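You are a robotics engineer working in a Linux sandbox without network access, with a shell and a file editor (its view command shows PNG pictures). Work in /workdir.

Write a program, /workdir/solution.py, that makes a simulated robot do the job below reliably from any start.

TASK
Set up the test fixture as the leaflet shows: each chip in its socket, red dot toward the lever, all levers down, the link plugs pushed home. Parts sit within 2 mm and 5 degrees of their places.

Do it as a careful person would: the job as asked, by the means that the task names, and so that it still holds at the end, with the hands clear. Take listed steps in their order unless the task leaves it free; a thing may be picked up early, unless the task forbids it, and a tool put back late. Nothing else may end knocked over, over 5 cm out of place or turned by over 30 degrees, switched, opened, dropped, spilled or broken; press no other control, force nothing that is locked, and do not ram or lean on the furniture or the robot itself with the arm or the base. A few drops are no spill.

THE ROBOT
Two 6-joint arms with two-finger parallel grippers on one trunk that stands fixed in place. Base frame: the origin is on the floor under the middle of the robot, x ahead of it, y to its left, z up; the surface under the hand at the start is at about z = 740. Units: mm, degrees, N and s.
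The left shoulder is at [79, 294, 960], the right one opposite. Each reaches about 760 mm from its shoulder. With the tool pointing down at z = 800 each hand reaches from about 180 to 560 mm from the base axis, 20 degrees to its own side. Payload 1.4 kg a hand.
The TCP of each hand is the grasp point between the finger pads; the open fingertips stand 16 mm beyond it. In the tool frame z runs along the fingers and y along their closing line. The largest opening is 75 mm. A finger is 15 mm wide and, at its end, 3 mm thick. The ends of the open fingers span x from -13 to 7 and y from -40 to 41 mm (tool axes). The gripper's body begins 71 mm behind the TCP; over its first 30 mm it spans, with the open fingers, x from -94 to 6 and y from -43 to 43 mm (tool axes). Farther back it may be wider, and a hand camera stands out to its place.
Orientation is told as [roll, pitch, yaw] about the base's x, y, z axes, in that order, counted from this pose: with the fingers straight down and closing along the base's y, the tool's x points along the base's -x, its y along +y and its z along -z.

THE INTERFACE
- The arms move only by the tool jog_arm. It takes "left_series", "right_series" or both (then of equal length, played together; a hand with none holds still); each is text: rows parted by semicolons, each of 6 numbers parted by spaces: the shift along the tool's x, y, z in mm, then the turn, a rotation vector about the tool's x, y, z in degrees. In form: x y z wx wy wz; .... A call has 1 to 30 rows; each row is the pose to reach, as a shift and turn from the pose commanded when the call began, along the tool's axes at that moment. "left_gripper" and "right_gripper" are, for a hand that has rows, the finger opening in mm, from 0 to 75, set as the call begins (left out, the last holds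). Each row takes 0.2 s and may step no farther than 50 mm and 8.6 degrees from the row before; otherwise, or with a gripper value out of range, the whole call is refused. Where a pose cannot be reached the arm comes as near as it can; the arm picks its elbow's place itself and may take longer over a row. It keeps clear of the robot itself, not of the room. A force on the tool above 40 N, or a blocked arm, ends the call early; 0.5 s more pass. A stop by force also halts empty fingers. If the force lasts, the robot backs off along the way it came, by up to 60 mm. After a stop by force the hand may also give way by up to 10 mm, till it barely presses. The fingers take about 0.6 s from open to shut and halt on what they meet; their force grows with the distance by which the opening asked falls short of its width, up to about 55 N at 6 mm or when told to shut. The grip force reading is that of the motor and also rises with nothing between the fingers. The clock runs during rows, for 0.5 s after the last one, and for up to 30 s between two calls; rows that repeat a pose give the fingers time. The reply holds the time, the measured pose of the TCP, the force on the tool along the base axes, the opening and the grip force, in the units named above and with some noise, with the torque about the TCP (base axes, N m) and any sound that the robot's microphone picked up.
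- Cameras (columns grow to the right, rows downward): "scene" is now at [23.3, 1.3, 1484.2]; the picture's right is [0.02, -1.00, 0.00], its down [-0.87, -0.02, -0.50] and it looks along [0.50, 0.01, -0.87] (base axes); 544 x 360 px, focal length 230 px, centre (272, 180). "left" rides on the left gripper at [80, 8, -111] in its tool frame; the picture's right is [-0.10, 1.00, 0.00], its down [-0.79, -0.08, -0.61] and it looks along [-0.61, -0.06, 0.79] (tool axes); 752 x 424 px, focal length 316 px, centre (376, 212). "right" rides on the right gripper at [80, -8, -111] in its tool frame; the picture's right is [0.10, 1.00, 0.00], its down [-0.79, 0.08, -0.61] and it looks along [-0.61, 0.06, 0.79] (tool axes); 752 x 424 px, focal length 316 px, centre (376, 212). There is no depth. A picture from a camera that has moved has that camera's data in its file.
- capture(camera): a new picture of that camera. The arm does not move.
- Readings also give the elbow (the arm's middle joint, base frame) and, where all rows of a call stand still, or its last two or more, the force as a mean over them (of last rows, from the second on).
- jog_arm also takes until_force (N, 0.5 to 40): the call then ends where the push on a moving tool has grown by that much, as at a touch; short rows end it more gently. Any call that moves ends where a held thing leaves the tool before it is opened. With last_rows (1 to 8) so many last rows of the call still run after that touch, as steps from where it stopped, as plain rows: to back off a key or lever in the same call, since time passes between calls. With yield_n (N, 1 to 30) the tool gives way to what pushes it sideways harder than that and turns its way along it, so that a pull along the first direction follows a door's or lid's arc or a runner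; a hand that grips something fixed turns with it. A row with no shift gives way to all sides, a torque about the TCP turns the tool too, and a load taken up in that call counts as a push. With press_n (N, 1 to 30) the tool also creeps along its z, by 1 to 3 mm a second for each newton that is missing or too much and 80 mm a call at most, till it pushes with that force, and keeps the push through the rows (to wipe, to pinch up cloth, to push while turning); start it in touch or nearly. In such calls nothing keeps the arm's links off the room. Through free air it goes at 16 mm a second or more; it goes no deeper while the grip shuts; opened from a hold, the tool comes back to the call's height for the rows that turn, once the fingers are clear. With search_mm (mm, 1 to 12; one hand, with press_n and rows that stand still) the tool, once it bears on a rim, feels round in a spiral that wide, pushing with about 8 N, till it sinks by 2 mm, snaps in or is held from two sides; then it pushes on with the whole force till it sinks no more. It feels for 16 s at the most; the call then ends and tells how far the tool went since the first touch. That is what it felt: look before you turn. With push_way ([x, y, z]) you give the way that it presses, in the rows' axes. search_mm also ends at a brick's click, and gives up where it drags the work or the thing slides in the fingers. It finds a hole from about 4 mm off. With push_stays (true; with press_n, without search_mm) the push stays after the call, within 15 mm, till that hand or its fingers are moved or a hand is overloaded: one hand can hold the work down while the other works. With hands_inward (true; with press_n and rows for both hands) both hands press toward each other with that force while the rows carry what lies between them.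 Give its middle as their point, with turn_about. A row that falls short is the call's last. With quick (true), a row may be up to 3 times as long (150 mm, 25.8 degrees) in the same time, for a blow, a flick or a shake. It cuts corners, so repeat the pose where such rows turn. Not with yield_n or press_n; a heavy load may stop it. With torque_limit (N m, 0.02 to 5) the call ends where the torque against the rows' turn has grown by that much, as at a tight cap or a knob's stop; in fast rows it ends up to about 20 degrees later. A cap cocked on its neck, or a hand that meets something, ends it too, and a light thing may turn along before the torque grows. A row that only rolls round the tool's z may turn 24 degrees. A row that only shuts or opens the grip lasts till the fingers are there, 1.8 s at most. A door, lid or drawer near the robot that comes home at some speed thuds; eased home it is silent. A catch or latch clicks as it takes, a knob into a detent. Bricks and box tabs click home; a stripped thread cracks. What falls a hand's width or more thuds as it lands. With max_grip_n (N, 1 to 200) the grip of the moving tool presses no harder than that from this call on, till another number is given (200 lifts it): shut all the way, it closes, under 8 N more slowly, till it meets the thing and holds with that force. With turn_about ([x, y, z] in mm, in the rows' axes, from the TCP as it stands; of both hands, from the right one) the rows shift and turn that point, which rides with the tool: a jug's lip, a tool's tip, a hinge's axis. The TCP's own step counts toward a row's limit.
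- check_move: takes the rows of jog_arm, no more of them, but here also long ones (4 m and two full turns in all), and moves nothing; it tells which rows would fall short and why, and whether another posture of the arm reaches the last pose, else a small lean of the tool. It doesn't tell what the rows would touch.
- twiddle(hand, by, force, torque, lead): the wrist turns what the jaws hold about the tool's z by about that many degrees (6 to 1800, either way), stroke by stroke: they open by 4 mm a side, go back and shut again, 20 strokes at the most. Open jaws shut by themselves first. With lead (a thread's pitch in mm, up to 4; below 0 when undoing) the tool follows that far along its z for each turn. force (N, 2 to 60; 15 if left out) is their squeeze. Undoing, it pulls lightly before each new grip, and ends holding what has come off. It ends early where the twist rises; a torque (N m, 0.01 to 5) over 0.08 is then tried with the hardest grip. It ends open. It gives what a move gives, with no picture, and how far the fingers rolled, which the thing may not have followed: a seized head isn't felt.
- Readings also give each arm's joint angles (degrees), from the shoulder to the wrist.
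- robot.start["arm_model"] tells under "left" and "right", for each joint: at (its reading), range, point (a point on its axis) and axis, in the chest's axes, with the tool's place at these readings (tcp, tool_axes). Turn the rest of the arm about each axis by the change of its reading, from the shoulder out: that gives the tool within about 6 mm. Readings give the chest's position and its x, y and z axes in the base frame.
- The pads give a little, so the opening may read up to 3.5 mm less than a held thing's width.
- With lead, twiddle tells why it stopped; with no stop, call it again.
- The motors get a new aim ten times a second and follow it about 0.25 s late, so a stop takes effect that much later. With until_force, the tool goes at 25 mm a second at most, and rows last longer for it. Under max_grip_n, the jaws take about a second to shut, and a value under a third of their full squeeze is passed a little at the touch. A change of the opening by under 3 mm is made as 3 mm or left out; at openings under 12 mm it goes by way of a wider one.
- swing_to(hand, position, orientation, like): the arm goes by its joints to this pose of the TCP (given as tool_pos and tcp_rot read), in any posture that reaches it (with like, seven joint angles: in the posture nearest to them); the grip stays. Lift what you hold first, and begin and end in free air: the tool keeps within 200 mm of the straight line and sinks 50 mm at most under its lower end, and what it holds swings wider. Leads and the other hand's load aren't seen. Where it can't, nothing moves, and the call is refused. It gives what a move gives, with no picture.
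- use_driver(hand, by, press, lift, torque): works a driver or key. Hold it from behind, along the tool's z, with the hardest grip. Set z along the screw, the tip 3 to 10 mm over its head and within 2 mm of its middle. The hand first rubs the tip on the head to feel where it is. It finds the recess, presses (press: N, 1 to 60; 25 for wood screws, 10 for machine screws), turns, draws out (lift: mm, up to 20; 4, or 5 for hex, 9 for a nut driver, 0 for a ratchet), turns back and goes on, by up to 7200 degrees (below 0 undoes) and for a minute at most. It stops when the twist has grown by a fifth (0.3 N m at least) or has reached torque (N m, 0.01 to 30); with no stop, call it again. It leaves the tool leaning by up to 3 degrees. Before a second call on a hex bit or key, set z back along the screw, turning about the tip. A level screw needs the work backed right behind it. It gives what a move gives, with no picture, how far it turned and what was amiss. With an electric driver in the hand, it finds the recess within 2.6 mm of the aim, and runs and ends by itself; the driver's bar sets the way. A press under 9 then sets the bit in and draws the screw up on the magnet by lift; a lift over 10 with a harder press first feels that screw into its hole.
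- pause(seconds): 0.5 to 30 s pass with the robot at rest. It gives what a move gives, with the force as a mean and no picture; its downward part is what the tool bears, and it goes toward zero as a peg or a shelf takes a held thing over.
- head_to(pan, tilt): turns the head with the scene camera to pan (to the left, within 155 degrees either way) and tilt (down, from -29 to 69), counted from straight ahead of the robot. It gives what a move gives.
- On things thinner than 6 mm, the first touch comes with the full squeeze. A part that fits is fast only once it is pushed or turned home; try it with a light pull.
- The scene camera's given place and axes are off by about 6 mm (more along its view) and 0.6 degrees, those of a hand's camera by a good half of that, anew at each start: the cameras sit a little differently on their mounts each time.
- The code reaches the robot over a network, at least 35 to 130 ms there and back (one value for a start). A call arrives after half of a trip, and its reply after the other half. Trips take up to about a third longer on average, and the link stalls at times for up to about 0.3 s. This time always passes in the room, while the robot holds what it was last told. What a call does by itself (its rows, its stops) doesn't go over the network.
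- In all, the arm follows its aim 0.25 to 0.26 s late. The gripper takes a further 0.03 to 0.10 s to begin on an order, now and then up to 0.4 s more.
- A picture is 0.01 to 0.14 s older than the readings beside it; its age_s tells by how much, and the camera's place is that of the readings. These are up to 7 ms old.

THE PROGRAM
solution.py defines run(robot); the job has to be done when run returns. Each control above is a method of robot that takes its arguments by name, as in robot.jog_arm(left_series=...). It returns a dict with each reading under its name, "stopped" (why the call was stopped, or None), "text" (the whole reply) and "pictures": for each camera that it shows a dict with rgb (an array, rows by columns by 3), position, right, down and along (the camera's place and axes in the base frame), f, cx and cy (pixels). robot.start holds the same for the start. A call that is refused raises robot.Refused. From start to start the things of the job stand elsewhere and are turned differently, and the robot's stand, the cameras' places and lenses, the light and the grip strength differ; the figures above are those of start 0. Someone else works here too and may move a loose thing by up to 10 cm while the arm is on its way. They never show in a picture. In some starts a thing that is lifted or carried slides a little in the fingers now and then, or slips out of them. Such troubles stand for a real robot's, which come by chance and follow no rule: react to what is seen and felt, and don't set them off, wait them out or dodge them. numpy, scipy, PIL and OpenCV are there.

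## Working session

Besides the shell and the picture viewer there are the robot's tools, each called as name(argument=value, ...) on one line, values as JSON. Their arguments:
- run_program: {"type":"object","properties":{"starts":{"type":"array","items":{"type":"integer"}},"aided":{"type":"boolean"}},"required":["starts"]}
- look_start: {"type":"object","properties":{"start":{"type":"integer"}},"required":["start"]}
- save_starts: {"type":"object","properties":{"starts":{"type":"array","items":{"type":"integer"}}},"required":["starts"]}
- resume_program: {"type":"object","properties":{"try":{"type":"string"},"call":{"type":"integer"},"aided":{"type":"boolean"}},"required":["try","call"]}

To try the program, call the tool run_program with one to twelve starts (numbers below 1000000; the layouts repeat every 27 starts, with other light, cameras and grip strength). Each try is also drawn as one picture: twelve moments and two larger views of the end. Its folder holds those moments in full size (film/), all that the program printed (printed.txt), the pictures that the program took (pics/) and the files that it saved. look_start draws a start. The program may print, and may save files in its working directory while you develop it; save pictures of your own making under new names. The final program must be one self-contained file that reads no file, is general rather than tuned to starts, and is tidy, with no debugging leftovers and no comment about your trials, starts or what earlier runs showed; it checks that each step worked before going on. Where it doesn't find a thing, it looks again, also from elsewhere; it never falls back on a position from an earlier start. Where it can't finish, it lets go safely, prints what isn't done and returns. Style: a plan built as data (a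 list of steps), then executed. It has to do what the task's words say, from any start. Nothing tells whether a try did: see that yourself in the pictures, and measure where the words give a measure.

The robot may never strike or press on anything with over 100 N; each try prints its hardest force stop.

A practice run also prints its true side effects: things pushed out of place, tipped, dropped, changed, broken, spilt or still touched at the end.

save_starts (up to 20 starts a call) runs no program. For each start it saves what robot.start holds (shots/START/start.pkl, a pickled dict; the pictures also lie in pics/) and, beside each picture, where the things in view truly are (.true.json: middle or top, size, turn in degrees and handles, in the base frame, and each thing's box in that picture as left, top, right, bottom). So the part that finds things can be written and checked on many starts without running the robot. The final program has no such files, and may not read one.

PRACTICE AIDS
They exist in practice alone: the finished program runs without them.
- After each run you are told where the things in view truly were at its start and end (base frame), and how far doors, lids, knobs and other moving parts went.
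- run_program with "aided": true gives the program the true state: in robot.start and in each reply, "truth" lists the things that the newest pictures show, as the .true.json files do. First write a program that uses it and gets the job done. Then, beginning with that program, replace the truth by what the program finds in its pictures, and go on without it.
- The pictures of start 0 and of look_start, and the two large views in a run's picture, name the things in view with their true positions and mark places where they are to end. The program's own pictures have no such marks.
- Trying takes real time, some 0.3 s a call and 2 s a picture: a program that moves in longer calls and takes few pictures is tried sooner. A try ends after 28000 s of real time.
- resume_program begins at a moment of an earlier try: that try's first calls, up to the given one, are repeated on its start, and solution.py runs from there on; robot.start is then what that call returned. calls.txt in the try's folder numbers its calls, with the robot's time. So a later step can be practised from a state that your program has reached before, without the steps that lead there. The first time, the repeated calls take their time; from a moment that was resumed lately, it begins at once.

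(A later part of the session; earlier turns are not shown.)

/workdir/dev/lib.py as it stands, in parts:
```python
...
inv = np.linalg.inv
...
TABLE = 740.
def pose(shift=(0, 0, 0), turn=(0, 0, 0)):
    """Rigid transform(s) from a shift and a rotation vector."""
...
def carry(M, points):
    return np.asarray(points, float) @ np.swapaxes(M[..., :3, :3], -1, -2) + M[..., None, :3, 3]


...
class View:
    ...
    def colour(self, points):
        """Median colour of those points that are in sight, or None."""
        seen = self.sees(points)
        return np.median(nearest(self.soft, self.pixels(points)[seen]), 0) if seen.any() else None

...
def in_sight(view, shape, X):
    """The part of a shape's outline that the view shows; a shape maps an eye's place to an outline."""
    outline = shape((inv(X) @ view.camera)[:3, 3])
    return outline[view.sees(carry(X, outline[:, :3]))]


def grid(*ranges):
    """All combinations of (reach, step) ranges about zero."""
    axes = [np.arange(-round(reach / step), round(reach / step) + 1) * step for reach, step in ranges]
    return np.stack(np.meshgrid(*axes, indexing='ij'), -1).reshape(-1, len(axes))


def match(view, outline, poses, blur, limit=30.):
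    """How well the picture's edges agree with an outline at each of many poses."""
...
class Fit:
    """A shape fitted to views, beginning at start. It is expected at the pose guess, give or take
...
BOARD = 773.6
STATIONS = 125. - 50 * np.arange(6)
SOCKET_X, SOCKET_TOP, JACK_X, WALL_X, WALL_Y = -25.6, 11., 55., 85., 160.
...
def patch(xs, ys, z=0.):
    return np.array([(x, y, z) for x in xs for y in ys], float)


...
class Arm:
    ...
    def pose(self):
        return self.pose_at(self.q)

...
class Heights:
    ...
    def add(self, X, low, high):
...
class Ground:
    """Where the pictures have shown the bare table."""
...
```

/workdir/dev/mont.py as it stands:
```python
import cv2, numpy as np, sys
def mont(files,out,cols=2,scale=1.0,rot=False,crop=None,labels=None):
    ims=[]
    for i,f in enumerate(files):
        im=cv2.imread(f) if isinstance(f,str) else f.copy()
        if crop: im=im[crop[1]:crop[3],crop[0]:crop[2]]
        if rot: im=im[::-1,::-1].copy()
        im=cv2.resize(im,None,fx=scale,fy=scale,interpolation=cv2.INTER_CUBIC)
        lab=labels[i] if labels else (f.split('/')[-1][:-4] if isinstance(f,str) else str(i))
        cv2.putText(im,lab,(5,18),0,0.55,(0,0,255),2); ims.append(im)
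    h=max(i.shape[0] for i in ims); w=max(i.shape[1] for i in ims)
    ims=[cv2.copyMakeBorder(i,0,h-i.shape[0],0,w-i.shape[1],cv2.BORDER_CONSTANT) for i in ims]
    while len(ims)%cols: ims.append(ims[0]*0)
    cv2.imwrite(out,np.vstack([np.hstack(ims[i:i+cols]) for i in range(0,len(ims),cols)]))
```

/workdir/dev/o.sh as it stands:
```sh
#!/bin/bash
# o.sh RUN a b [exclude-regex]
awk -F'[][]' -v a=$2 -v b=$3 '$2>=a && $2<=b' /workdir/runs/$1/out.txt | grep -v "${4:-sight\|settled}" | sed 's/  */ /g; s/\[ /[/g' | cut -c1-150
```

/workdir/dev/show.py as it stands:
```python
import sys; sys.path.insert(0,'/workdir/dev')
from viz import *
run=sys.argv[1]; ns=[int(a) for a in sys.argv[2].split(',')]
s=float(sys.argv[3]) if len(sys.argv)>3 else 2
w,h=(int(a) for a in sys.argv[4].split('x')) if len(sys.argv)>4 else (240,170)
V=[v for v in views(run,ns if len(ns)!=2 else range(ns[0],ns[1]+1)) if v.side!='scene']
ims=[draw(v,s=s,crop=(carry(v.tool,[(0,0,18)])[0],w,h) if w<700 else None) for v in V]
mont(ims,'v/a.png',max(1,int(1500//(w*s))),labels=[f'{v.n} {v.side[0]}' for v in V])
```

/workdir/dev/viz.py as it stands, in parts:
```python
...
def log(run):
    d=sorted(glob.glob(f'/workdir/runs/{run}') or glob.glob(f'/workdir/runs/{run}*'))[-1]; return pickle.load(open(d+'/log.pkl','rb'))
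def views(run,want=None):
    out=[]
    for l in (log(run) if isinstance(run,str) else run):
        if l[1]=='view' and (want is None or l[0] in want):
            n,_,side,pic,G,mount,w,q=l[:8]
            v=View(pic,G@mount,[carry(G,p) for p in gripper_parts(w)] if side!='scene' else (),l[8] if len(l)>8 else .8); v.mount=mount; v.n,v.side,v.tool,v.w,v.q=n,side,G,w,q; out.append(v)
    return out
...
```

View /workdir/v/b.png

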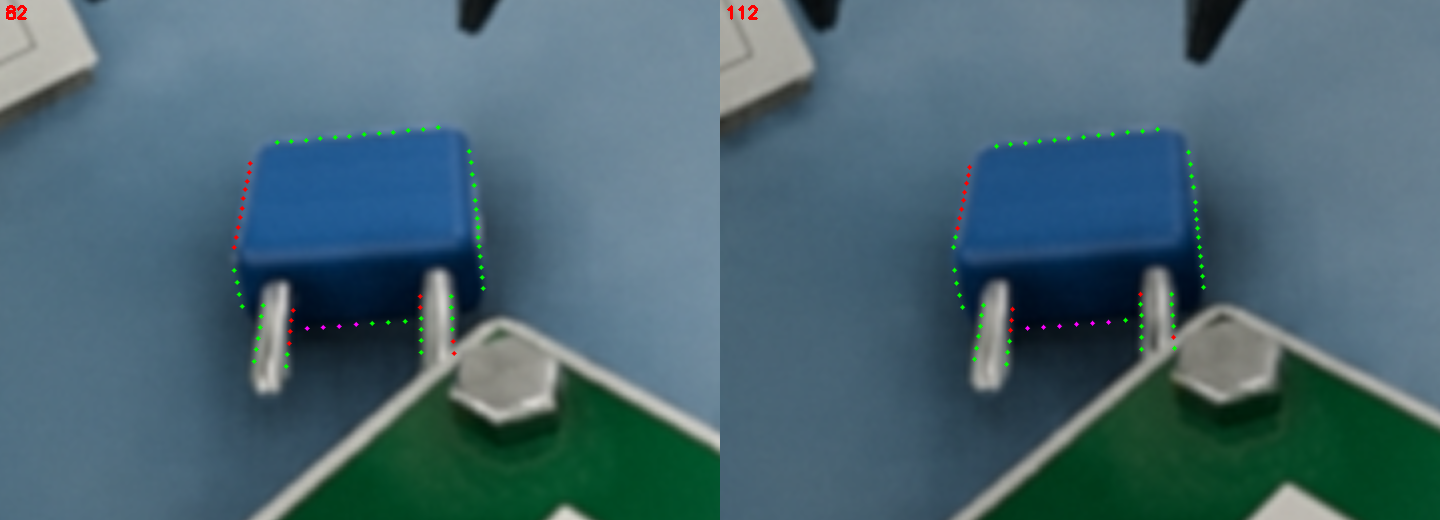

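View /workdir/v/a.png

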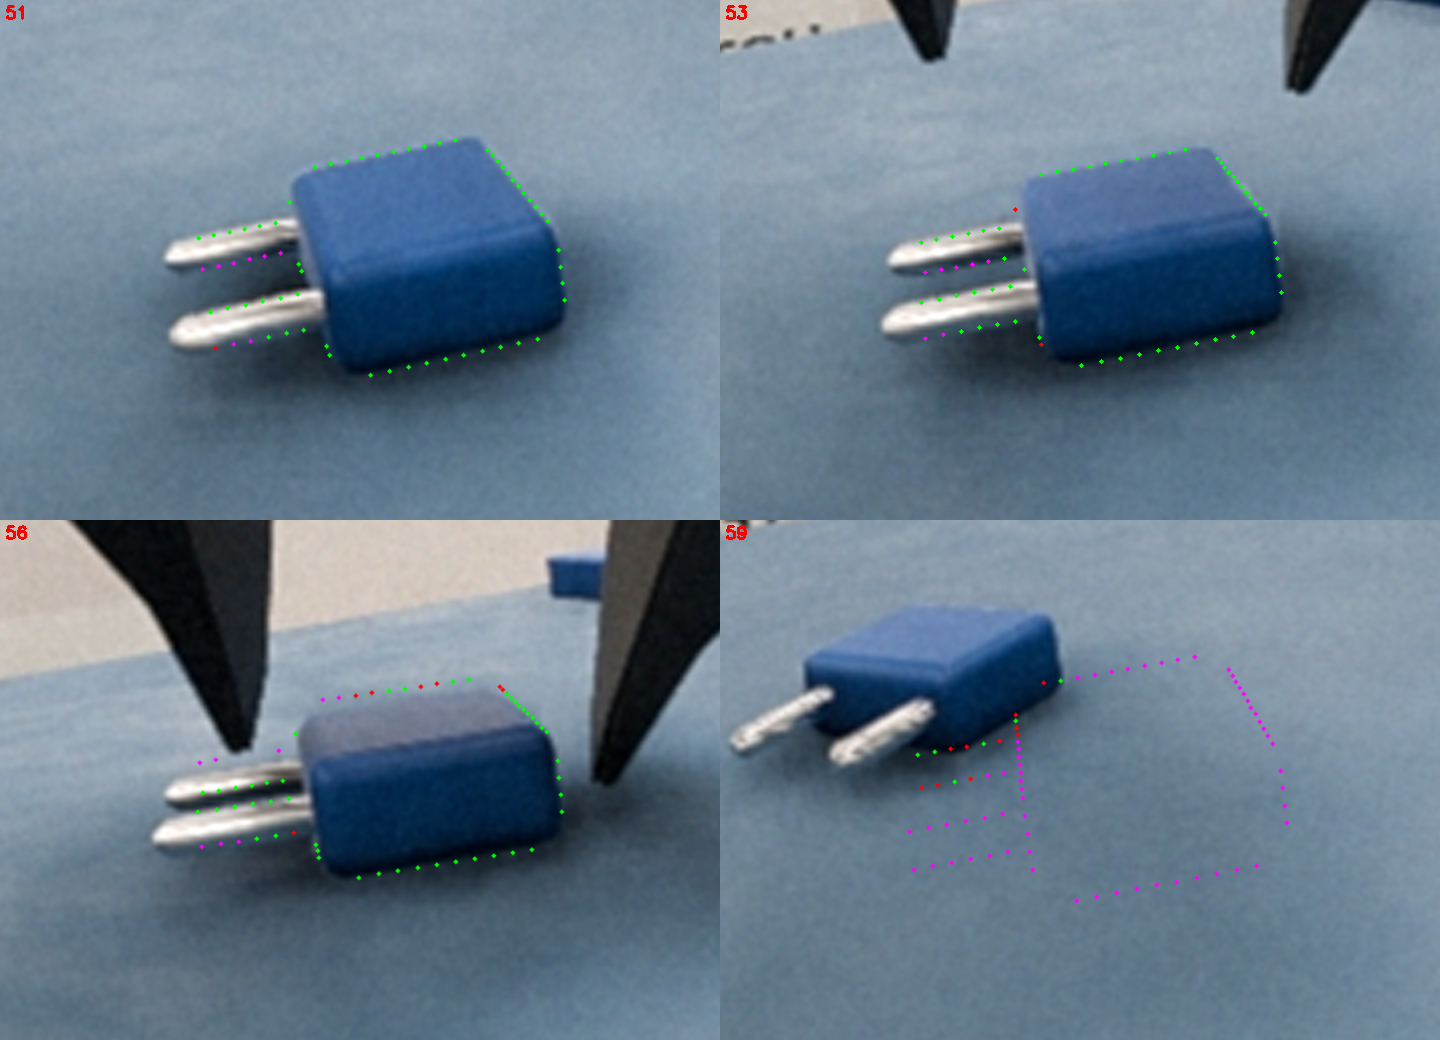

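```bash
cd /workdir && dev/o.sh 025_start66 40 140 'settled\|plug [a-z]* 0\.[0-5]' | head -70; echo; dev/o.sh 025_start72 30 190 'settled\|plug [a-z]* 0\.[0-9]\|sight\|again' | head -60;  dev/o.sh 025_start79 30 190 'settled\|plug [a-z]* 0\.[0-9]\|sight\|again'
```

```text
[41] sight right 0.94 392 [0.26 -0.95 0.06 -0.06 0.06 0.25] 1.22
[41] plug white 1.0 60 [663.32 -166.98 745.33] -158.21
[43] sight right 0.98 354 [-0.53 -0.98 -0.44 -0.04 -0.01 0.2 ] 1.2
[46] sight right 0.97 279 [0.65 0.05 0.5 -0.14 0.13 0.09] 1.34
[49] sight right 0.0 0 [0. 0. -0. 0. 0. -0.] 1.21
[49] plug red 0.94 50 [671.41 -324.66 746.16] 81.73
[52] sight right 1.0 11 [-0.33 -0.19 -0.36 0. -0.01 0. ] 1.21
[52] plug red 0.89 68 [672.52 -322.29 744.62] 79.79
[55] sight right 1.0 98 [-1.01 -0.95 -0.27 0.11 -0.01 -0. ] 1.21
[57] sight right 0.0 0 [0. 0. 0. -0. 0. -0.] 1.19
[57] plug yellow 0.9 64 [358.3 -313.66 744.81] 33.4
[59] sight right 0.95 327 [-0.35 -0.6 -0.58 -0.05 -0.12 0.13] 1.19
[61] sight right 0.95 398 [0.45 -0.15 0.48 -0.02 0.08 0.14] 1.19
[61] plug white 0.97 58 [662.98 -167.15 745.62] -157.46
[63] sight right 0.98 355 [-0.42 -0.32 -0.18 0.04 -0.03 -0.01] 1.21
[66] sight right 0.96 277 [0.5 -0.17 -0.1 -0.1 0.07 0.05] 1.35
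[69] sight right 0.0 0 [0. -0. -0. 0. -0. -0.] 1.23
[69] plug red 1.0 54 [672.33 -324.68 745.86] 81.46
[72] sight right 1.0 11 [-0.37 -0.22 -0.41 0. -0.01 0.01] 1.23
[72] plug red 0.85 62 [672.08 -322.14 744.76] 80.09
[75] sight right 1.0 98 [-0.45 -0.7 -0.45 0.07 -0.02 -0. ] 1.23
[77] sight right 0.0 0 [0. -0. 0. -0. -0. 0.] 1.19
[77] plug yellow 0.92 65 [359.09 -314.37 744.99] 33.33
[80] sight right 0.9 178 [-0.57 -3.48 0.17 0.08 0.18 0.01] 1.19
[80] plug white 0.82 62 [662.54 -168.05 745.22] -156.85
[82] sight right 0.0 0 [0. 0. 0. -0. -0. 0.] 1.17
[82] plug red 0.99 70 [673.46 -324.07 744.93] 79.66
[84] sight right 0.88 325 [0.21 -0.41 -0.05 0.02 -0.03 0.01] 1.17
[86] sight right 0.99 338 [-0.14 2. 0.37 -0.08 0.2 -0.35] 1.2
[91] sight left 1.0 205 [-2.73 -2.2 3.44 -0.02 -0.09 0.22] 0.84
[94] sight left 1.0 437 [0.39 0.3 -0.85 -0.25 -0.12 0.14] 0.66
[96] sight left 0.98 340 [-0.88 1.89 -0.58 0.01 0.23 -0.33] 0.81
[96] plug white 0.62 20 [518.95 158.18 746.74] -176.45
[99] sight left 1.0 10 [1.27 -0.58 1.5 -0.07 0.04 0.07] 0.87
[102] sight left 0.0 0 [-0. 0. 0. -0. -0. -0.] 0.87
[104] sight left 0.0 0 [-0. 0. 0. -0. 0. -0.] 0.87
[104] plug white 0.78 28 [510.66 331.99 747.07] 165.45
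[107] sight left 0.0 0 [0. 0. -0. -0. 0. 0.] 0.87
[112] sight right 0.98 120 [0.3 -1.02 -0.3 -0.17 -0.12 0.06] 1.27
[114] sight right 1.0 99 [-0.61 -0.28 -0.35 -0.1 -0.2 0.11] 1.14
[114] plug red 0.95 18 [670.34 -319.36 746.78] 164.08
[116] sight right 1.0 211 [0.78 -0.6 -0.41 0.15 -0.12 -0.08] 1.01
[116] plug white 1.0 48 [662.75 -167.47 745.53] -157.46
[118] sight right 0.98 487 [-0.45 -0.28 0.06 0.01 0.03 0.08] 1.12
[120] sight right 0.0 0 [0. -0. 0. -0. -0. 0.] 1.18
[120] plug red 0.85 57 [673.4 -324.13 745.4 ] 79.23
[122] sight right 0.0 0 [-0. -0. 0. 0. 0. -0.] 1.18
[122] plug red 0.91 64 [673.05 -321.51 745.37] 79.38
[122] plug white 1.0 41 [662.13 -166.23 746.28] -157.96
[124] sight right 0.99 385 [-0.95 -0.3 0.09 -0.11 -0.13 -0.09] 1.18
[126] sight right 0.0 0 [0. 0. -0. 0. -0. 0.] 1.23
[128] sight right 0.9 133 [-1.27 0.42 -0.09 -0.22 -0. 0.17] 1.23
[131] sight right 0.0 0 [-0. 0. -0. -0. -0. -0.] 1.02
[131] plug red 0.92 65 [672.81 -324.81 744.51] 78.9
[133] sight right 0.94 385 [0.52 -0.21 0.27 -0.04 0.06 -0.05] 1.02
[133] plug yellow 0.63 37 [595.54 357.92 746.12] -89.72
[136] sight right 0.86 121 [0.72 0.72 0.25 0.13 -0.06 -0.29] 1.16

[78] plug white 1.0 16 [759.63 309.03 746.48] 174.71
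[85] plug red 1.0 61 [664.2 -306.88 746.48] -80.76
[99] plug red 1.0 31 [663.56 -307.97 745.75] -79.35
[103] STEP red plug home in jack A
[108] route red 10.19 right 420 [664.37 -305.54 744.66] -76.92
[118] gripped 37.4 16
[120] hold 0.94 48 [-0.34 0.16 0.09 -0.76 -0.01 -0.24] 37.4 pad [-4.93 -0.43 12.6 ] 125.63
[120] stage 7.54 [356.64 187.44 746.5 ] 75.0
[123] hold 0.9 46 [-0.05 0.05 -0.28 -0. -0.04 0.49] 37.3 pad [-4.81 -0.35 12.85] 125.76
[123] taken 366
[123] stage 8.25 [333.5 248.74 746.5 ] 60.0
[125] hold 0.94 48 [0.06 -0.13 0.4 0.04 -0.01 -0.72] 37.3 pad [-4.98 -0.41 12.47] 125.51
[125] taken 54
[125] stage 21.6 [353.5 8.74 746.5 ] 60.0
[127] hold 0.94 48 [-0.02 -0.07 0.13 0.83 -0.14 -0.16] 37.3 pad [-5. -0.41 12.32] 124.95
[127] taken 63
[127] stage 23.78 [370.81 70.81 746.5 ] 45.0
[129] hold 0.94 48 [0.02 0.09 -0.02 -0.54 -0.21 0.32] 37.3 pad [-5.01 -0.48 12.38] 125.13
[129] taken 53
[129] TROUBLE there is no room to set the red plug down
[131] hold 0.94 48 [0.01 0.03 0.09 -0.26 -0.02 -0.04] 37.3 pad [-5.04 -0.54 12.32] 125.22
[131] stage 17.07 [336.64 27.44 746.5 ] 75.0
[133] hold 0.76 39 [0.04 0.02 -0.15 0.19 0.12 0.45] 37.3 pad [-5.04 -0.49 12.47] 125.37
[133] taken 136
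[133] stage 11.29 [330.81 290.81 746.5 ] 45.0
[135] hold 0.9 46 [-0.01 -0.08 -0.23 -0.23 -0.31 -0.33] 37.3 pad [-4.97 -0.32 12.63] 125.12
[135] taken 59
[135] stage 22.05 [373.5 8.74 746.5 ] 60.0
[137] hold 0.92 47 [0.02 -0.05 -0.07 0.39 0.07 -0.13] 37.3 pad [-4.97 -0.24 12.67] 124.95
[137] taken 24
[142] STEP yellow plug home in jack C
[149] route yellow 39.55 right 361 [639.38 -19.7 743.08] -126.36
[159] gripped 0.0 80
[161] TROUBLE the yellow plug is not in the hand
[171] route yellow 47.29 right 337 [630.32 0.73 745.02] -139.24
[182] gripped 29.7 80
[184] hold 0.33 4 [-0.22 0. -0. 0. -0. -0.02] 29.5 pad [-9.75 -0. 11.8 ] 52.18
[184] stage 8.04 [360. -167. 746.5] -90.0
[187] hold 0.33 10 [-0.91 0.01 0. 0. -0. -0.07] 29.5 pad [-9.1 0.01 12.02] 52.18
[187] taken 0
[34] plug white 1.0 26 [468.15 85.87 746.5 ] 164.34
[51] STEP blue plug home in jack D
[58] route blue 9.02 left 120 [489.32 435.22 744.78] 31.11
[66] gripped 29.0 16
[68] hold 0.84 38 [-0.49 -0.1 -0.01 -0.06 0.01 -0.08] 29.0 pad [-2.69 0.1 12.78] 104.44
[68] stage 8.51 [390.81 569.19 746.5 ] -45.0
[70] hold 0.93 42 [0.01 -0.05 -0.01 -0.02 0.01 -0.07] 29.0 pad [-2.7 0.05 12.79] 104.46
[70] taken 0
[75] STEP yellow plug home in jack C
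[81] route yellow 11.28 left 313 [669.08 157.9 746.68] 131.35
[90] gripped 30.6 16
[92] hold 0.29 8 [-0.26 -0.09 0. -0.02 -0. -0.06] 30.6 pad [-7.18 -0.09 12.87] 53.96
[92] stage 8.67 [526.5 428.74 746.5 ] 120.0
[94] hold 0.34 10 [0.73 -0.13 -0. -0.03 0. -0.1 ] 30.6 pad [-8.11 -0.13 12.52] 53.96
[94] taken 0
```

```bash
cd /workdir && dev/o.sh 025_start66 136 400 'settled\|plug [a-z]* 0\.[0-9]\|sight\|again' | head -70; dev/o.sh 025_start66 0 136 'settled\|plug [a-z]* 0\.[0-9]\|sight\|again' | head; cat exp/h1.py; python3 dev/show.py 025_start72 123,125,127,129,133,135 1 752x424
```

```text
[166] plug red 1.0 68 [672.82 -321.78 745.69] 80.07
[198] STEP white plug home in jack F
[205] route white 22.94 right 390 [662.1 -167.28 744.61] -157.22
[215] gripped 29.0 16
[217] hold 0.62 16 [-0.31 0.01 -0. -0. -0.02 -0.07] 29.0 pad [-5.5 0.01 13.73] 49.18
[217] stage 21.53 [356.64 -7.44 746.5 ] -75.0
[220] hold 0.92 24 [1.26 -0.02 -0. -0.01 -0.02 -0.06] 29.0 pad [-6.71 -0.01 13.38] 49.2
[220] taken 836
[220] stage 8.64 [340. -147. 746.5] -90.0
[222] hold 0.54 14 [-1.2 0.04 0. 0. 0.01 -0.02] 29.0 pad [-5.55 0.04 13.71] 49.18
[222] taken 930
[222] stage 24.86 [333.5 71.26 746.5 ] -60.0
[224] hold 0.58 15 [-0.05 0.05 0. 0.01 0.01 0.04] 29.0 pad [-5.51 0.05 13.72] 49.17
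[224] taken 935
[224] stage 9.79 [383.36 232.56 746.5 ] -105.0
[226] hold 1.0 26 [1.27 0.04 -0.01 0.01 -0.02 0.02] 29.0 pad [-6.73 0.04 13.37] 49.2
[226] taken 922
[226] TROUBLE there is no room to set the white plug down
[228] hold 0.96 25 [-0.02 0. -0. 0.01 -0.02 0.04] 29.0 pad [-6.7 0. 13.38] 49.22
[228] stage 28.81 [360. 153. 746.5] -90.0
[230] hold 0.96 25 [0.03 0. -0. 0.01 -0.02 0.03] 29.0 pad [-6.73 0. 13.36] 49.23
[230] taken 981
[230] stage 32.61 [403.36 -207.44 746.5 ] -105.0
[233] hold 0.85 22 [0.03 -0.05 -0. -0.01 -0.02 0.01] 29.0 pad [-6.76 -0.05 13.35] 49.25
[233] taken 791
[233] stage 34.97 [472.56 203.36 746.5 ] -165.0
[236] hold 0.77 20 [-0.03 0.08 -0. 0.02 0. 0.04] 29.0 pad [-6.73 0.08 13.36] 49.25
[236] taken 946
[236] stage 36.23 [671.26 -73.5 746.5 ] -150.0
[239] hold 0.5 13 [-1.25 -0.04 -0. -0.01 0. -0.02] 29.0 pad [-5.53 -0.04 13.7 ] 49.24
[239] taken 136
[239] TROUBLE there is no room to set the white plug down
[241] hold 0.88 23 [1.26 0.07 0.01 0.01 0.06 0.01] 29.0 pad [-6.74 0.07 13.36] 49.18
[241] stage 36.37 [572.56 -223.36 746.5 ] 165.0
[243] hold 0.54 14 [-1.07 -0. 0. -0. 0.02 -0. ] 29.0 pad [-5.71 -0. 13.65] 49.16
[243] taken 434
[243] stage 36.82 [320. 293. 746.5] -90.0
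[246] hold 1.0 26 [1.06 -0.01 -0. 0. -0.01 0.01] 29.0 pad [-6.73 -0.01 13.37] 49.17
[246] taken 944
[246] stage 38.59 [672.56 -156.64 746.5 ] -165.0
[249] hold 0.5 13 [-1.13 -0.04 -0. -0.02 0. -0.07] 29.0 pad [-5.65 -0.04 13.67] 49.16
[249] taken 101
[249] stage 41.18 [693. -240. 746.5] 180.0
[251] hold 0.65 17 [1.05 -0.04 0. -0.01 0.04 -0.05] 29.0 pad [-6.66 -0.03 13.39] 49.13
[251] taken 370
[251] TROUBLE there is no room to set the white plug down
[253] hold 0.73 19 [0.04 -0.07 0. -0.02 0.01 -0.12] 29.0 pad [-6.7 -0.07 13.38] 49.12
[253] stage 55.88 [671.26 6.5 746.5 ] -150.0
[255] hold 0.54 14 [-1.26 -0.02 -0. -0. 0. 0.02] 29.0 pad [-5.49 -0.01 13.72] 49.11
[255] taken 294
[267] TROUBLE there is no room to set the white plug down
[269] hold 0.96 25 [1.14 0.06 0.01 0.01 0.07 -0.01] 29.0 pad [-6.59 0.06 13.42] 49.04
[269] STEP red plug home in jack A
[285] TROUBLE there is no room to set the white plug down
[287] hold 0.88 23 [0.07 0.03 0. 0.01 0.02 -0.02] 29.0 pad [-6.65 0.03 13.41] 49.02
[303] TROUBLE there is no room to set the white plug down
[305] hold 0.96 25 [-0.02 0.04 0. 0.01 0.03 -0.08] 29.0 pad [-6.63 0.04 13.42] 48.99
[321] TROUBLE there is no room to set the white plug down
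[323] hold 0.96 25 [0.03 0.02 0.01 0. 0.05 -0.06] 29.0 pad [-6.66 0.02 13.41] 48.94
[339] TROUBLE there is no room to set the white plug down
[341] hold 1.0 26 [-0.01 0.06 0. 0.01 0.04 -0.08] 29.0 pad [-6.66 0.06 13.42] 48.9
[1] mount left 0.86 [-1.6 -0.64 1.11 0.21 0.14 -0.14]
[3] mount right 1.0 [-0.58 1.02 -1.26 -0.28 0.12 0.06]
[6] fixture 0.85 [517.73 -8.56 761.36] 0.27
[41] plug white 1.0 60 [663.32 -166.98 745.33] -158.21
[69] plug red 1.0 54 [672.33 -324.68 745.86] 81.46
[116] plug white 1.0 48 [662.75 -167.47 745.53] -157.46
[122] plug white 1.0 41 [662.13 -166.23 746.28] -157.96
def run(robot):
    b = Bench(robot); b.get_bearings(); keep('fixture', b.fixture)
    steps = [s for s in make_plan(b) if 'plug' in s[0]]
    for name, _, (k, c), _ in steps[:2]:
        note('STEP', name)
        for attempt in range(4):
            try:
                arm = next((arm for arm in b.arms if arm.load), None) or pick_up(b, Plug, c, jack_of(b, k))
                set_down(b, arm, jack_of(b, k)); print(c, 'staged', attempt); break
            except Missing as t:
                print(c, t); break
            except Trouble as t:
                note('TROUBLE', t); print(c, t); recover(b)
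    for arm in b.arms: b.park(arm)
```

View /workdir/v/a.png

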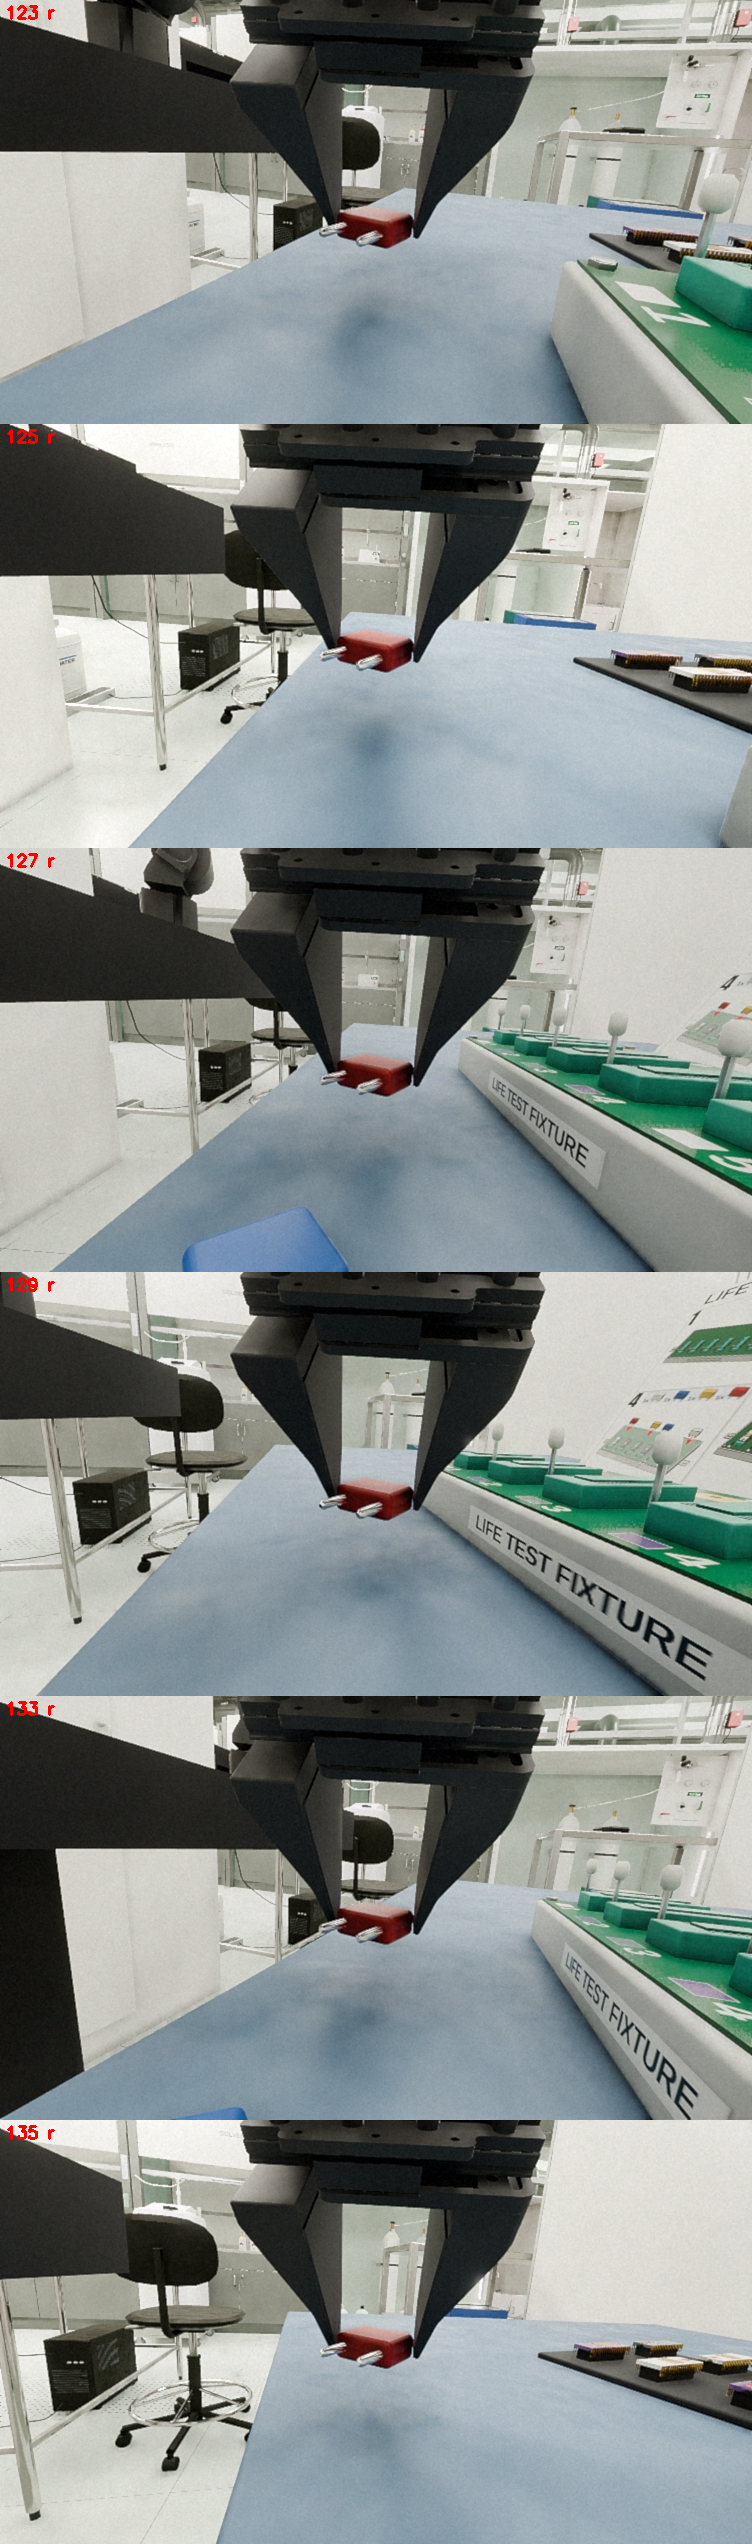

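```bash
cd /workdir && cat src/90_plan.py; cat > /tmp/tc.py <<'EOF'
import sys; sys.path.insert(0,'/workdir/dev')
from viz import *
G=Ground()
ims=[];labs=[]
for run,ns in (('025_start66',[220,222,27,55]),('025_start72',[123,133])):
    for v in views(run,ns):
        r,g,b=np.moveaxis(np.log(v.soft+4),2,0)
        bl=(b - r > .12) & (b - r < .62) & (g - r > .3 * (b - r)) & (g - r < .85 * (b - r)) & (b > 3.6)
        med=np.median((b-r)[bl]); bl2=bl&(b-r>.5*med)
        im=v.rgb[...,::-1].astype(np.uint8).copy()
        m=np.zeros_like(im); m[bl2]=(0,160,0); m[(b-r>=.62)]=(255,0,0); m[(b-r>.12)&(b-r<.62)&(g-r<=.3*(b-r))]=(255,0,255); m[(b-r>.12)&(b-r<.62)&(g-r>=.85*(b-r))]=(0,255,255); m[bl&~bl2]=(0,0,255)
        ims.append(cv2.resize(np.hstack([im[::-1,::-1],m[::-1,::-1]]),None,fx=.5,fy=.5,interpolation=cv2.INTER_AREA)); labs.append(str(v.n))
        print(run,v.n,med,np.percentile((b-r)[:120,300:450],[5,50,95]),np.percentile(((g-r)/(b-r))[:120,300:450],[5,50,95]))
mont(ims,'v/a.png',2,labels=labs)
EOF
python3 /tmp/tc.py 2>/dev/null
```

```text
# ---------------------------------------------------------------- the plan

CHIPS = ('white', 'purple', 'grey', 'purple', 'white', 'grey')      # sockets 1 to 6, as on the leaflet
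PLUGS = {0: 'red', 2: 'yellow', 3: 'blue', 5: 'white'}              # jacks A, C, D and F


def how_far_back(bench, colour):
    with suppress(Trouble):
        return (inv(bench.fixture) @ search(bench, Plug, colour)[0].pose)[0, 3]
    return -np.inf


def make_plan(bench):
    """Steps as (name, action, arguments, the step that it needs). The plugs that lie farthest back
    come first, as a plug in its jack is in the way of those behind the board."""
    chips = [(f'{colour} chip in socket {k + 1}', put_chip, (k, colour), None) for k, colour in enumerate(CHIPS)]
    levers = [(f'lever {k + 1} down', close_lever, (k,), chip[0]) for k, chip in enumerate(chips)]
    plugs = [(f'{colour} plug home in jack {"ABCDEF"[k]}', put_plug, (k, colour), None)
             for k, colour in sorted(PLUGS.items(), key=lambda item: -how_far_back(bench, item[1]))]
    return chips + levers + plugs


def run(robot):
    bench, undone = Bench(robot), []
    try:
        bench.get_bearings()
    except Trouble as error:
        print(f'Nothing is done: {error}')
        return
    keep('fixture', bench.fixture)  #dev
    for name, action, arguments, needed in make_plan(bench):
        try:
            note('STEP', name)  #dev
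            if needed in undone:
                raise Trouble(f'it needs the {needed}')
            action(bench, *arguments)
        except Trouble as error:
            print(f'Not done: {name} ({error})')
            undone.append(name)
            empty_hands(bench)
    for arm in bench.arms:
        with suppress(Trouble):
            bench.park(arm)
    if not undone:
        print('The fixture is set up.')
025_start66 27 0.17318726 [-0.17  0.02  0.06] [0.21 0.51 0.89]
025_start66 55 0.17879438 [0.02 0.06 0.49] [0.36 0.59 0.84]
025_start66 220 0.18683624 [0.04 0.08 0.14] [0.53 0.7  0.94]
025_start66 222 0.1695342 [0.02 0.07 0.13] [0.49 0.69 0.98]
025_start72 123 0.16239452 [0.13 0.18 0.26] [0.58 0.64 0.69]
025_start72 133 0.19942188 [0.15 0.21 0.3 ] [0.59 0.64 0.69]
```

View /workdir/v/a.png

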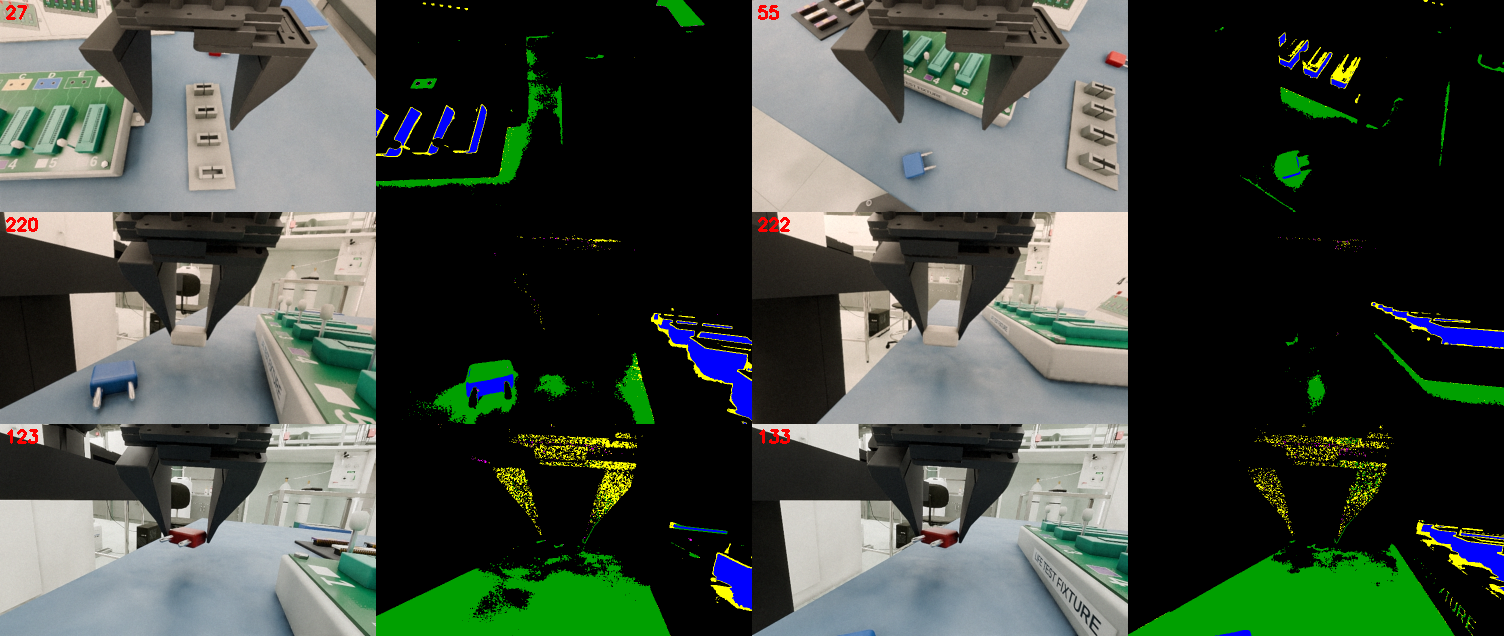

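```bash
cd /workdir && sed -n 1,58p src/35_shapes.py; ls runs | tr '\n' ' '; du -sh runs; df -h /workdir | tail -1; cat dev/rec.py
```

```text
# ---------------------------------------------------------------- shapes
# Fixture frame: the middle of the board's top, x from the levers to the jacks, y along the row.

BOARD = 773.6
STATIONS = 125. - 50 * np.arange(6)
SOCKET_X, SOCKET_TOP, JACK_X, WALL_X, WALL_Y = -25.6, 11., 55., 85., 160.
PADS = {0: (1, 0, .2), 2: (1, .6, .3), 3: (.3, .1, 1), 5: (1, .6, 1)}
BASE = (-WALL_X, -WALL_Y, TABLE - BOARD), (WALL_X, WALL_Y, 0)       # a box: its low and its high corner
SOCKETS = [((-60.5, y - 11, 0), (4.2, y + 11, SOCKET_TOP - .3)) for y in STATIONS]
BRIGHTER, DARKER = (1, 1, 1), (-1, -1, -1)


def board_features():
    rows = []
    for k, y in enumerate(STATIONS):
        if k in PADS:
            rows.append(rectangle(JACK_X, y, 0, 11.3, 20.2, PADS[k], 3, 2))
        rows += [circle(JACK_X, y + side * 9.5, .4, 2.3, DARKER) for side in (-1, 1)]
        rows.append(rectangle(-71, y + 4.5, 0, 5.2, 6.8, (1, .4, 1), 3, 1.5))
        rows.append(rectangle(-28.15, y, SOCKET_TOP, 32.7, 11.3, BRIGHTER, 4, 2))
    return np.vstack(rows)


BOARD_FEATURES = board_features()


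def fixture_shape(eye, boxes=SOCKETS):
    """boxes: what stands on the board."""
    faces_eye = eye[1] < -156, eye[0] > 81, eye[1] > 156, eye[0] < -81
    outline = np.vstack([BOARD_FEATURES] + [rectangle(0, 0, -1.6 * shown, 81, 156, (-.5, 0, -1) if k == 1 else (-1, -.5, -1), 5, 12, [k])
                                            for k, shown in enumerate(faces_eye)])
    return outline[~behind(eye, outline[:, :3], boxes)]


# Tool frame; y counts from the finger's pad.
FINGER_EDGE = np.array([(-43.47, 1.9, -26.79), (-28.33, .89, -9.8), (-17.98, .18, 1.57), (-5.29, .12, 15.36), (5.01, .18, 15.59),
                        (5.98, 2.54, 15.39), (5.85, 7.48, -11.72), (6.01, 14.59, -29.02), (5.96, 21.96, -46.45)])
FINGER_SLICES = ((15.6, -5.3, 2.6), (-11.7, -30, 7.5), (-38, -60, 18), (-47, -95, 23), (-63, -95, 23))     # z, rear x, thickness
BODY = box((-94, -44, -125), (7, 44, -62))
CAMERA = box((-12.5, -12.5, -25), (12.5, 12.5, 0))


def finger_outline(opening):
    rows = []
    for side in (1, -1):
        corners = (FINGER_EDGE + [0, opening / 2, 0]) * [1, side, 1]
        corners = corners[::-side]
        rows += [edge(a, b, DARKER, 2.5, .15 * norm(b - a)) for a, b in zip(corners, corners[1:])]
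    return np.vstack(rows)


def gripper_parts(opening):
    """Convex parts of the fingers and the gripper's body."""
    return [np.array([(x, side * (opening / 2 + y), z) for z, rear, thick in pair for x in (rear, 6) for y in (0, thick)])
            for pair in zip(FINGER_SLICES, FINGER_SLICES[1:]) for side in (1, -1)] + [BODY]


# Chip frame: the middle of its top, the red dot toward -x.
002_start1 004_start1 006_start1 006_start28 007_start2 007_start7 008_start2 008_start7 009_start7 010_start7 011_start7 012_start2 012_start25 013_start1 014_start1 014_start2 015_start3 016_start3 017_start0 017_start4 018_start27 018_start4 019_start27 019_start31 019_start35 019_start38 020_start35 021_start27 021_start35 021_start38 021_start40 022_start27 022_start35 022_start38 022_start40 023_start54 023_start55 023_start76 023_start79 024_start54 024_start55 024_start76 024_start79 025_start55 025_start66 025_start69 025_start72 025_start76 025_start78 025_start79 025_start80 7.2G	runs
/dev/vda        252G  9.0G   73G  11% /
import pickle, time, traceback
np.set_printoptions(precision=2, suppress=True, linewidth=200)
OUT = open('out.txt', 'w')
LOG = []
def note(*a):
    print('[%d]' % Recorder.calls, *[round(float(x), 2) if isinstance(x, (float, np.floating)) else x for x in a], file=OUT, flush=True)
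def keep(*a):
    LOG.append((Recorder.calls,) + a)
class Recorder:
    calls = 0
    def __init__(s, robot):
        s.robot = robot; s.start = robot.start; s.Refused = robot.Refused; s.truth = None
    def __getattr__(s, name):
        def call(**kw):
            if Recorder.calls > 1150: raise RuntimeError('too many calls')
            t0 = time.time(); d = getattr(s.robot, name)(**kw); Recorder.calls += 1; d['wall'] = time.time() - t0
            if d.get('truth'): s.truth = d['truth']
            keep('call', name, kw, {k: v for k, v in d.items() if k != 'pictures'})
            return d
        return call
def recorded(main):
    def run(robot):
        try:
            main(Recorder(robot))
        except Exception:
            print(traceback.format_exc()[-300:]); note(traceback.format_exc())
        finally:
            pickle.dump(LOG, open('log.pkl', 'wb'))
    return run
import cProfile, pstats, io
_recorded = recorded
def recorded(main):
    inner = _recorded(main)
    def run(robot):
        prof = cProfile.Profile(time.process_time); prof.runcall(inner, robot)
        text = io.StringIO(); pstats.Stats(prof, stream=text).sort_stats('cumtime').print_stats('solution', 32)
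        open('profile.txt', 'w').write(text.getvalue())
    return run

def true_lever(b, k):
    for t in b.robot.truth or []:
        if t['name'] == 'socket %s lever' % 'one two three four five six'.split()[k]:
            return [v for key, v in t.items() if key in ('angle', 'turned_to', 'value', 'at', 'now')] or t
```

```bash
cd /workdir && cat > /tmp/cc0.py <<'EOF'
# cache early views (bearings + search) of each run for colour work
import sys; sys.path.insert(0,'/workdir/dev')
from viz import *
import os
runs=[r for r in sorted(os.listdir('runs')) if int(r[:3])>=15]
seen=set(); os.makedirs('/tmp/cv',exist_ok=True)
for r in runs[::-1]:
    s=int(r.split('start')[1])
    if s in seen or not os.path.exists(f'runs/{r}/log.pkl'): continue
    L=log(r); F=[l[2] for l in L if l[1]=='fixture']
    if not F: continue
    seen.add(s)
    V=[l for l in L if l[1]=='view' and l[0]<=45]
    pickle.dump((F[0],V),open(f'/tmp/cv/{s}.pkl','wb')); print(r,len(V),end='; ')
    del L
EOF
python3 /tmp/cc0.py
cat > /tmp/cc1.py <<'EOF'
import sys; sys.path.insert(0,'/workdir/dev')
from viz import *
import os
P={'white':patch((JACK_X-7,JACK_X+7),STATIONS[5]+np.array([-16,-3,3,16])),'red':patch((JACK_X-7,JACK_X+7),STATIONS[0]+np.array([-16,-3,3,16])),
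'yellow':patch((JACK_X-7,JACK_X+7),STATIONS[2]+np.array([-16,-3,3,16])),'blue':patch((JACK_X-7,JACK_X+7),STATIONS[3]+np.array([-16,-3,3,16])),
'pcb':patch((20,25,30),STATIONS[:-1]-25),'socket':patch((-50,-30,-10),STATIONS,11),'table':patch((-130,-150,-170),np.arange(-150,151,30.),TABLE-BOARD),
'wall':np.array([(-85,y,z) for y in (-140,-120,-100,100,120,140) for z in (-20,-12)],float)}
out={}
for f in sorted(os.listdir('/tmp/cv'),key=lambda f:int(f[:-4])):
    F,L=pickle.load(open('/tmp/cv/'+f,'rb'))
    for side in ('left','right'):
        V=[v for v in views(L) if v.side==side and 6<v.n<27]
        rows={k:[] for k in P}
        for v in V:
            fit=Fit([v],fixture_shape,F,(3,3,3,.4,.4,.4),v.tool,small=False)
            if fit.share<.75:
                outline=in_sight(v,fixture_shape,F)
                if len(outline)<100: continue
                poses = v.camera @ pose(turn=grid((11, .65), (11, .65), (8, 1.6))) @ inv(v.camera) @ F
                fit=Fit([v],fixture_shape,F,(15,15,15,5,5,5),v.tool,poses[match(v,outline[::3],poses,3).argmax()],small=False)
                if fit.share<.75: continue
            for k,p in P.items():
                c=v.colour(carry(fit.pose,p)); rows[k].append(c if c is not None else np.full(3,np.nan))
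        out[f[:-4],side]={k:np.array(r) for k,r in rows.items()}
        print(f[:-4].rjust(2),side[0],len(rows['pcb']),' | '.join(' '.join('%3.0f'%x for x in np.nanmedian(r,0)) for r in rows.values()))
print(list(P))
pickle.dump(out,open('/tmp/cols.pkl','wb'))
EOF
python3 /tmp/cc1.py 2>/dev/null
```

```text
025_start80 20; 025_start79 17; 025_start78 18; 025_start76 20; 025_start72 20; 025_start69 20; 025_start66 19; 025_start55 18; 024_start54 19; 021_start40 19; 021_start38 19; 021_start35 19; 021_start27 20; 019_start31 20; 018_start4 20; 017_start0 17;  0 l 4 209 204 207 | 203  81  72 | 212 190 155 |  94 133 179 |  69 129  88 | 127 170 161 | 134 145 163 | 148 150 150
 0 r 4 254 253 246 | 229  98  85 | 245 215 127 |  76 133 194 |  65 136  83 | 136 198 176 | 147 166 178 | 194 196 189
 4 l 4 231 224 217 | 221  77  65 | 234 204 151 |  86 131 185 |  70 131  87 | 137 189 172 | 139 153 168 | 156 155 152
 4 r 4 226 232 233 | 213 124 117 | 220 203 158 |  96 137 194 |  76 136  96 | 132 189 179 | 157 178 196 | 181 191 195
27 l 4 227 222 212 | 198  35  19 | 229 189  84 |  43  99 162 |  40  94  56 |  85 164 143 |  99 122 137 | 124 127 124
27 r 4 233 236 237 | 209  78  68 | 221 190 102 |  54 110 178 |  51 110  71 | 113 184 170 | 126 153 176 | 177 183 185
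31 l 4 218 214 205 | 213  75  59 | 222 194 140 |  82 123 171 |  63 122  73 | 124 176 156 | 123 139 149 | 157 158 152
31 r 4 253 255 255 | 246 131 118 | 245 224 176 | 104 153 206 |  88 152  99 | 162 219 200 | 171 193 205 | 187 195 189
35 l 4 182 182 179 | 163  36  25 | 187 160  88 |  44  90 143 |  35  85  51 |  84 142 128 |  96 116 134 | 109 114 115
35 r 5 231 228 227 | 224 130 123 | 229 196 133 |  75 119 178 |  64 125  81 | 131 183 171 | 153 172 189 | 168 169 168
38 l 4 203 204 202 | 187  48  37 | 202 179 101 |  54 106 165 |  44 100  62 |  98 158 143 |  94 122 142 | 127 134 133
38 r 4 220 219 215 | 213 103  94 | 221 196 130 |  80 127 182 |  66 125  82 | 132 185 172 | 129 147 163 | 166 171 170
40 l 4 216 210 206 | 198  45  32 | 217 182  93 |  55 105 161 |  44  97  59 |  95 163 144 |  85 109 127 | 116 132 116
40 r 4 217 221 220 | 215 151 145 | 217 191 101 |  55 111 175 |  57 118  77 | 111 179 166 | 117 146 167 | 154 164 165
54 l 4 207 210 208 | 179  36  16 | 210 185  90 |  43  98 161 |  39  93  54 |  80 158 139 |  92 117 130 | 127 133 131
54 r 4 253 252 245 | 233  94  75 | 251 213 109 |  67 124 187 |  60 118  70 | 130 195 169 | 143 167 179 | 169 172 164
55 l 4 219 212 200 | 184  33  13 | 222 184  76 |  36  96 154 |  35  96  52 |  84 161 136 |  93 116 127 | 114 118 108
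55 r 4 230 228 221 | 221 148 139 | 225 196 120 |  69 118 174 |  59 120  72 | 116 177 155 | 148 170 182 | 163 168 160
66 l 4 252 244 234 | 242  84  66 | 253 219 160 |  94 143 195 |  72 142  85 | 140 194 170 | 151 166 178 | 171 169 162
66 r 4 244 226 212 | 234 140 123 | 240 203 152 | 113 143 180 |  97 143  93 | 152 185 161 | 172 173 173 | 189 178 167
69 l 4 210 225 230 | 186  57  46 | 202 195 117 |  59 115 181 |  46 109  71 |  98 166 156 | 101 133 159 | 126 141 147
69 r 4 249 241 232 | 238 127 114 | 249 211 129 |  83 133 190 |  77 134  88 | 140 196 178 | 160 177 192 | 178 179 176
72 l 4 220 220 219 | 222  97  85 | 228 210 173 | 101 143 200 |  81 143  98 | 144 192 180 | 141 158 172 | 177 180 180
72 r 5 221 219 214 | 217 143 135 | 223 204 165 |  98 137 185 |  87 146  96 | 142 184 169 | 155 169 178 | 167 168 164
76 l 4 230 227 220 | 230  99  85 | 230 204 155 |  92 133 185 |  74 134  83 | 136 190 169 | 152 168 178 | 162 164 156
76 r 4 250 253 252 | 240 127 115 | 249 221 151 |  84 137 202 |  74 139  88 | 132 203 182 | 166 189 203 | 182 188 184
78 l 4 220 214 211 | 220  75  61 | 232 201 146 |  82 131 191 |  65 127  80 | 131 185 171 | 145 161 176 | 172 171 170
78 r 4 240 232 227 | 242 138 126 | 244 214 158 |  79 131 194 |  70 128  82 | 127 181 164 | 142 159 175 | 158 156 151
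79 l 4 214 217 219 | 209  85  73 | 216 203 168 |  97 142 194 |  78 141  99 | 132 180 171 | 130 151 171 | 166 176 177
79 r 3 220 221 214 | 213 119 108 | 222 202 151 |  86 134 187 |  64 130  82 | 120 177 159 | 137 159 172 | 152 159 156
80 l 4 188 190 186 | 168  38  27 | 195 171  89 |  39  97 154 |  31  92  56 |  80 149 133 |  96 125 144 | 122 132 132
80 r 4 220 216 209 | 198  91  79 | 206 175  95 |  52 103 157 |  48 104  65 |  96 160 141 | 126 146 160 | 141 148 146
['white', 'red', 'yellow', 'blue', 'pcb', 'socket', 'table', 'wall']
```

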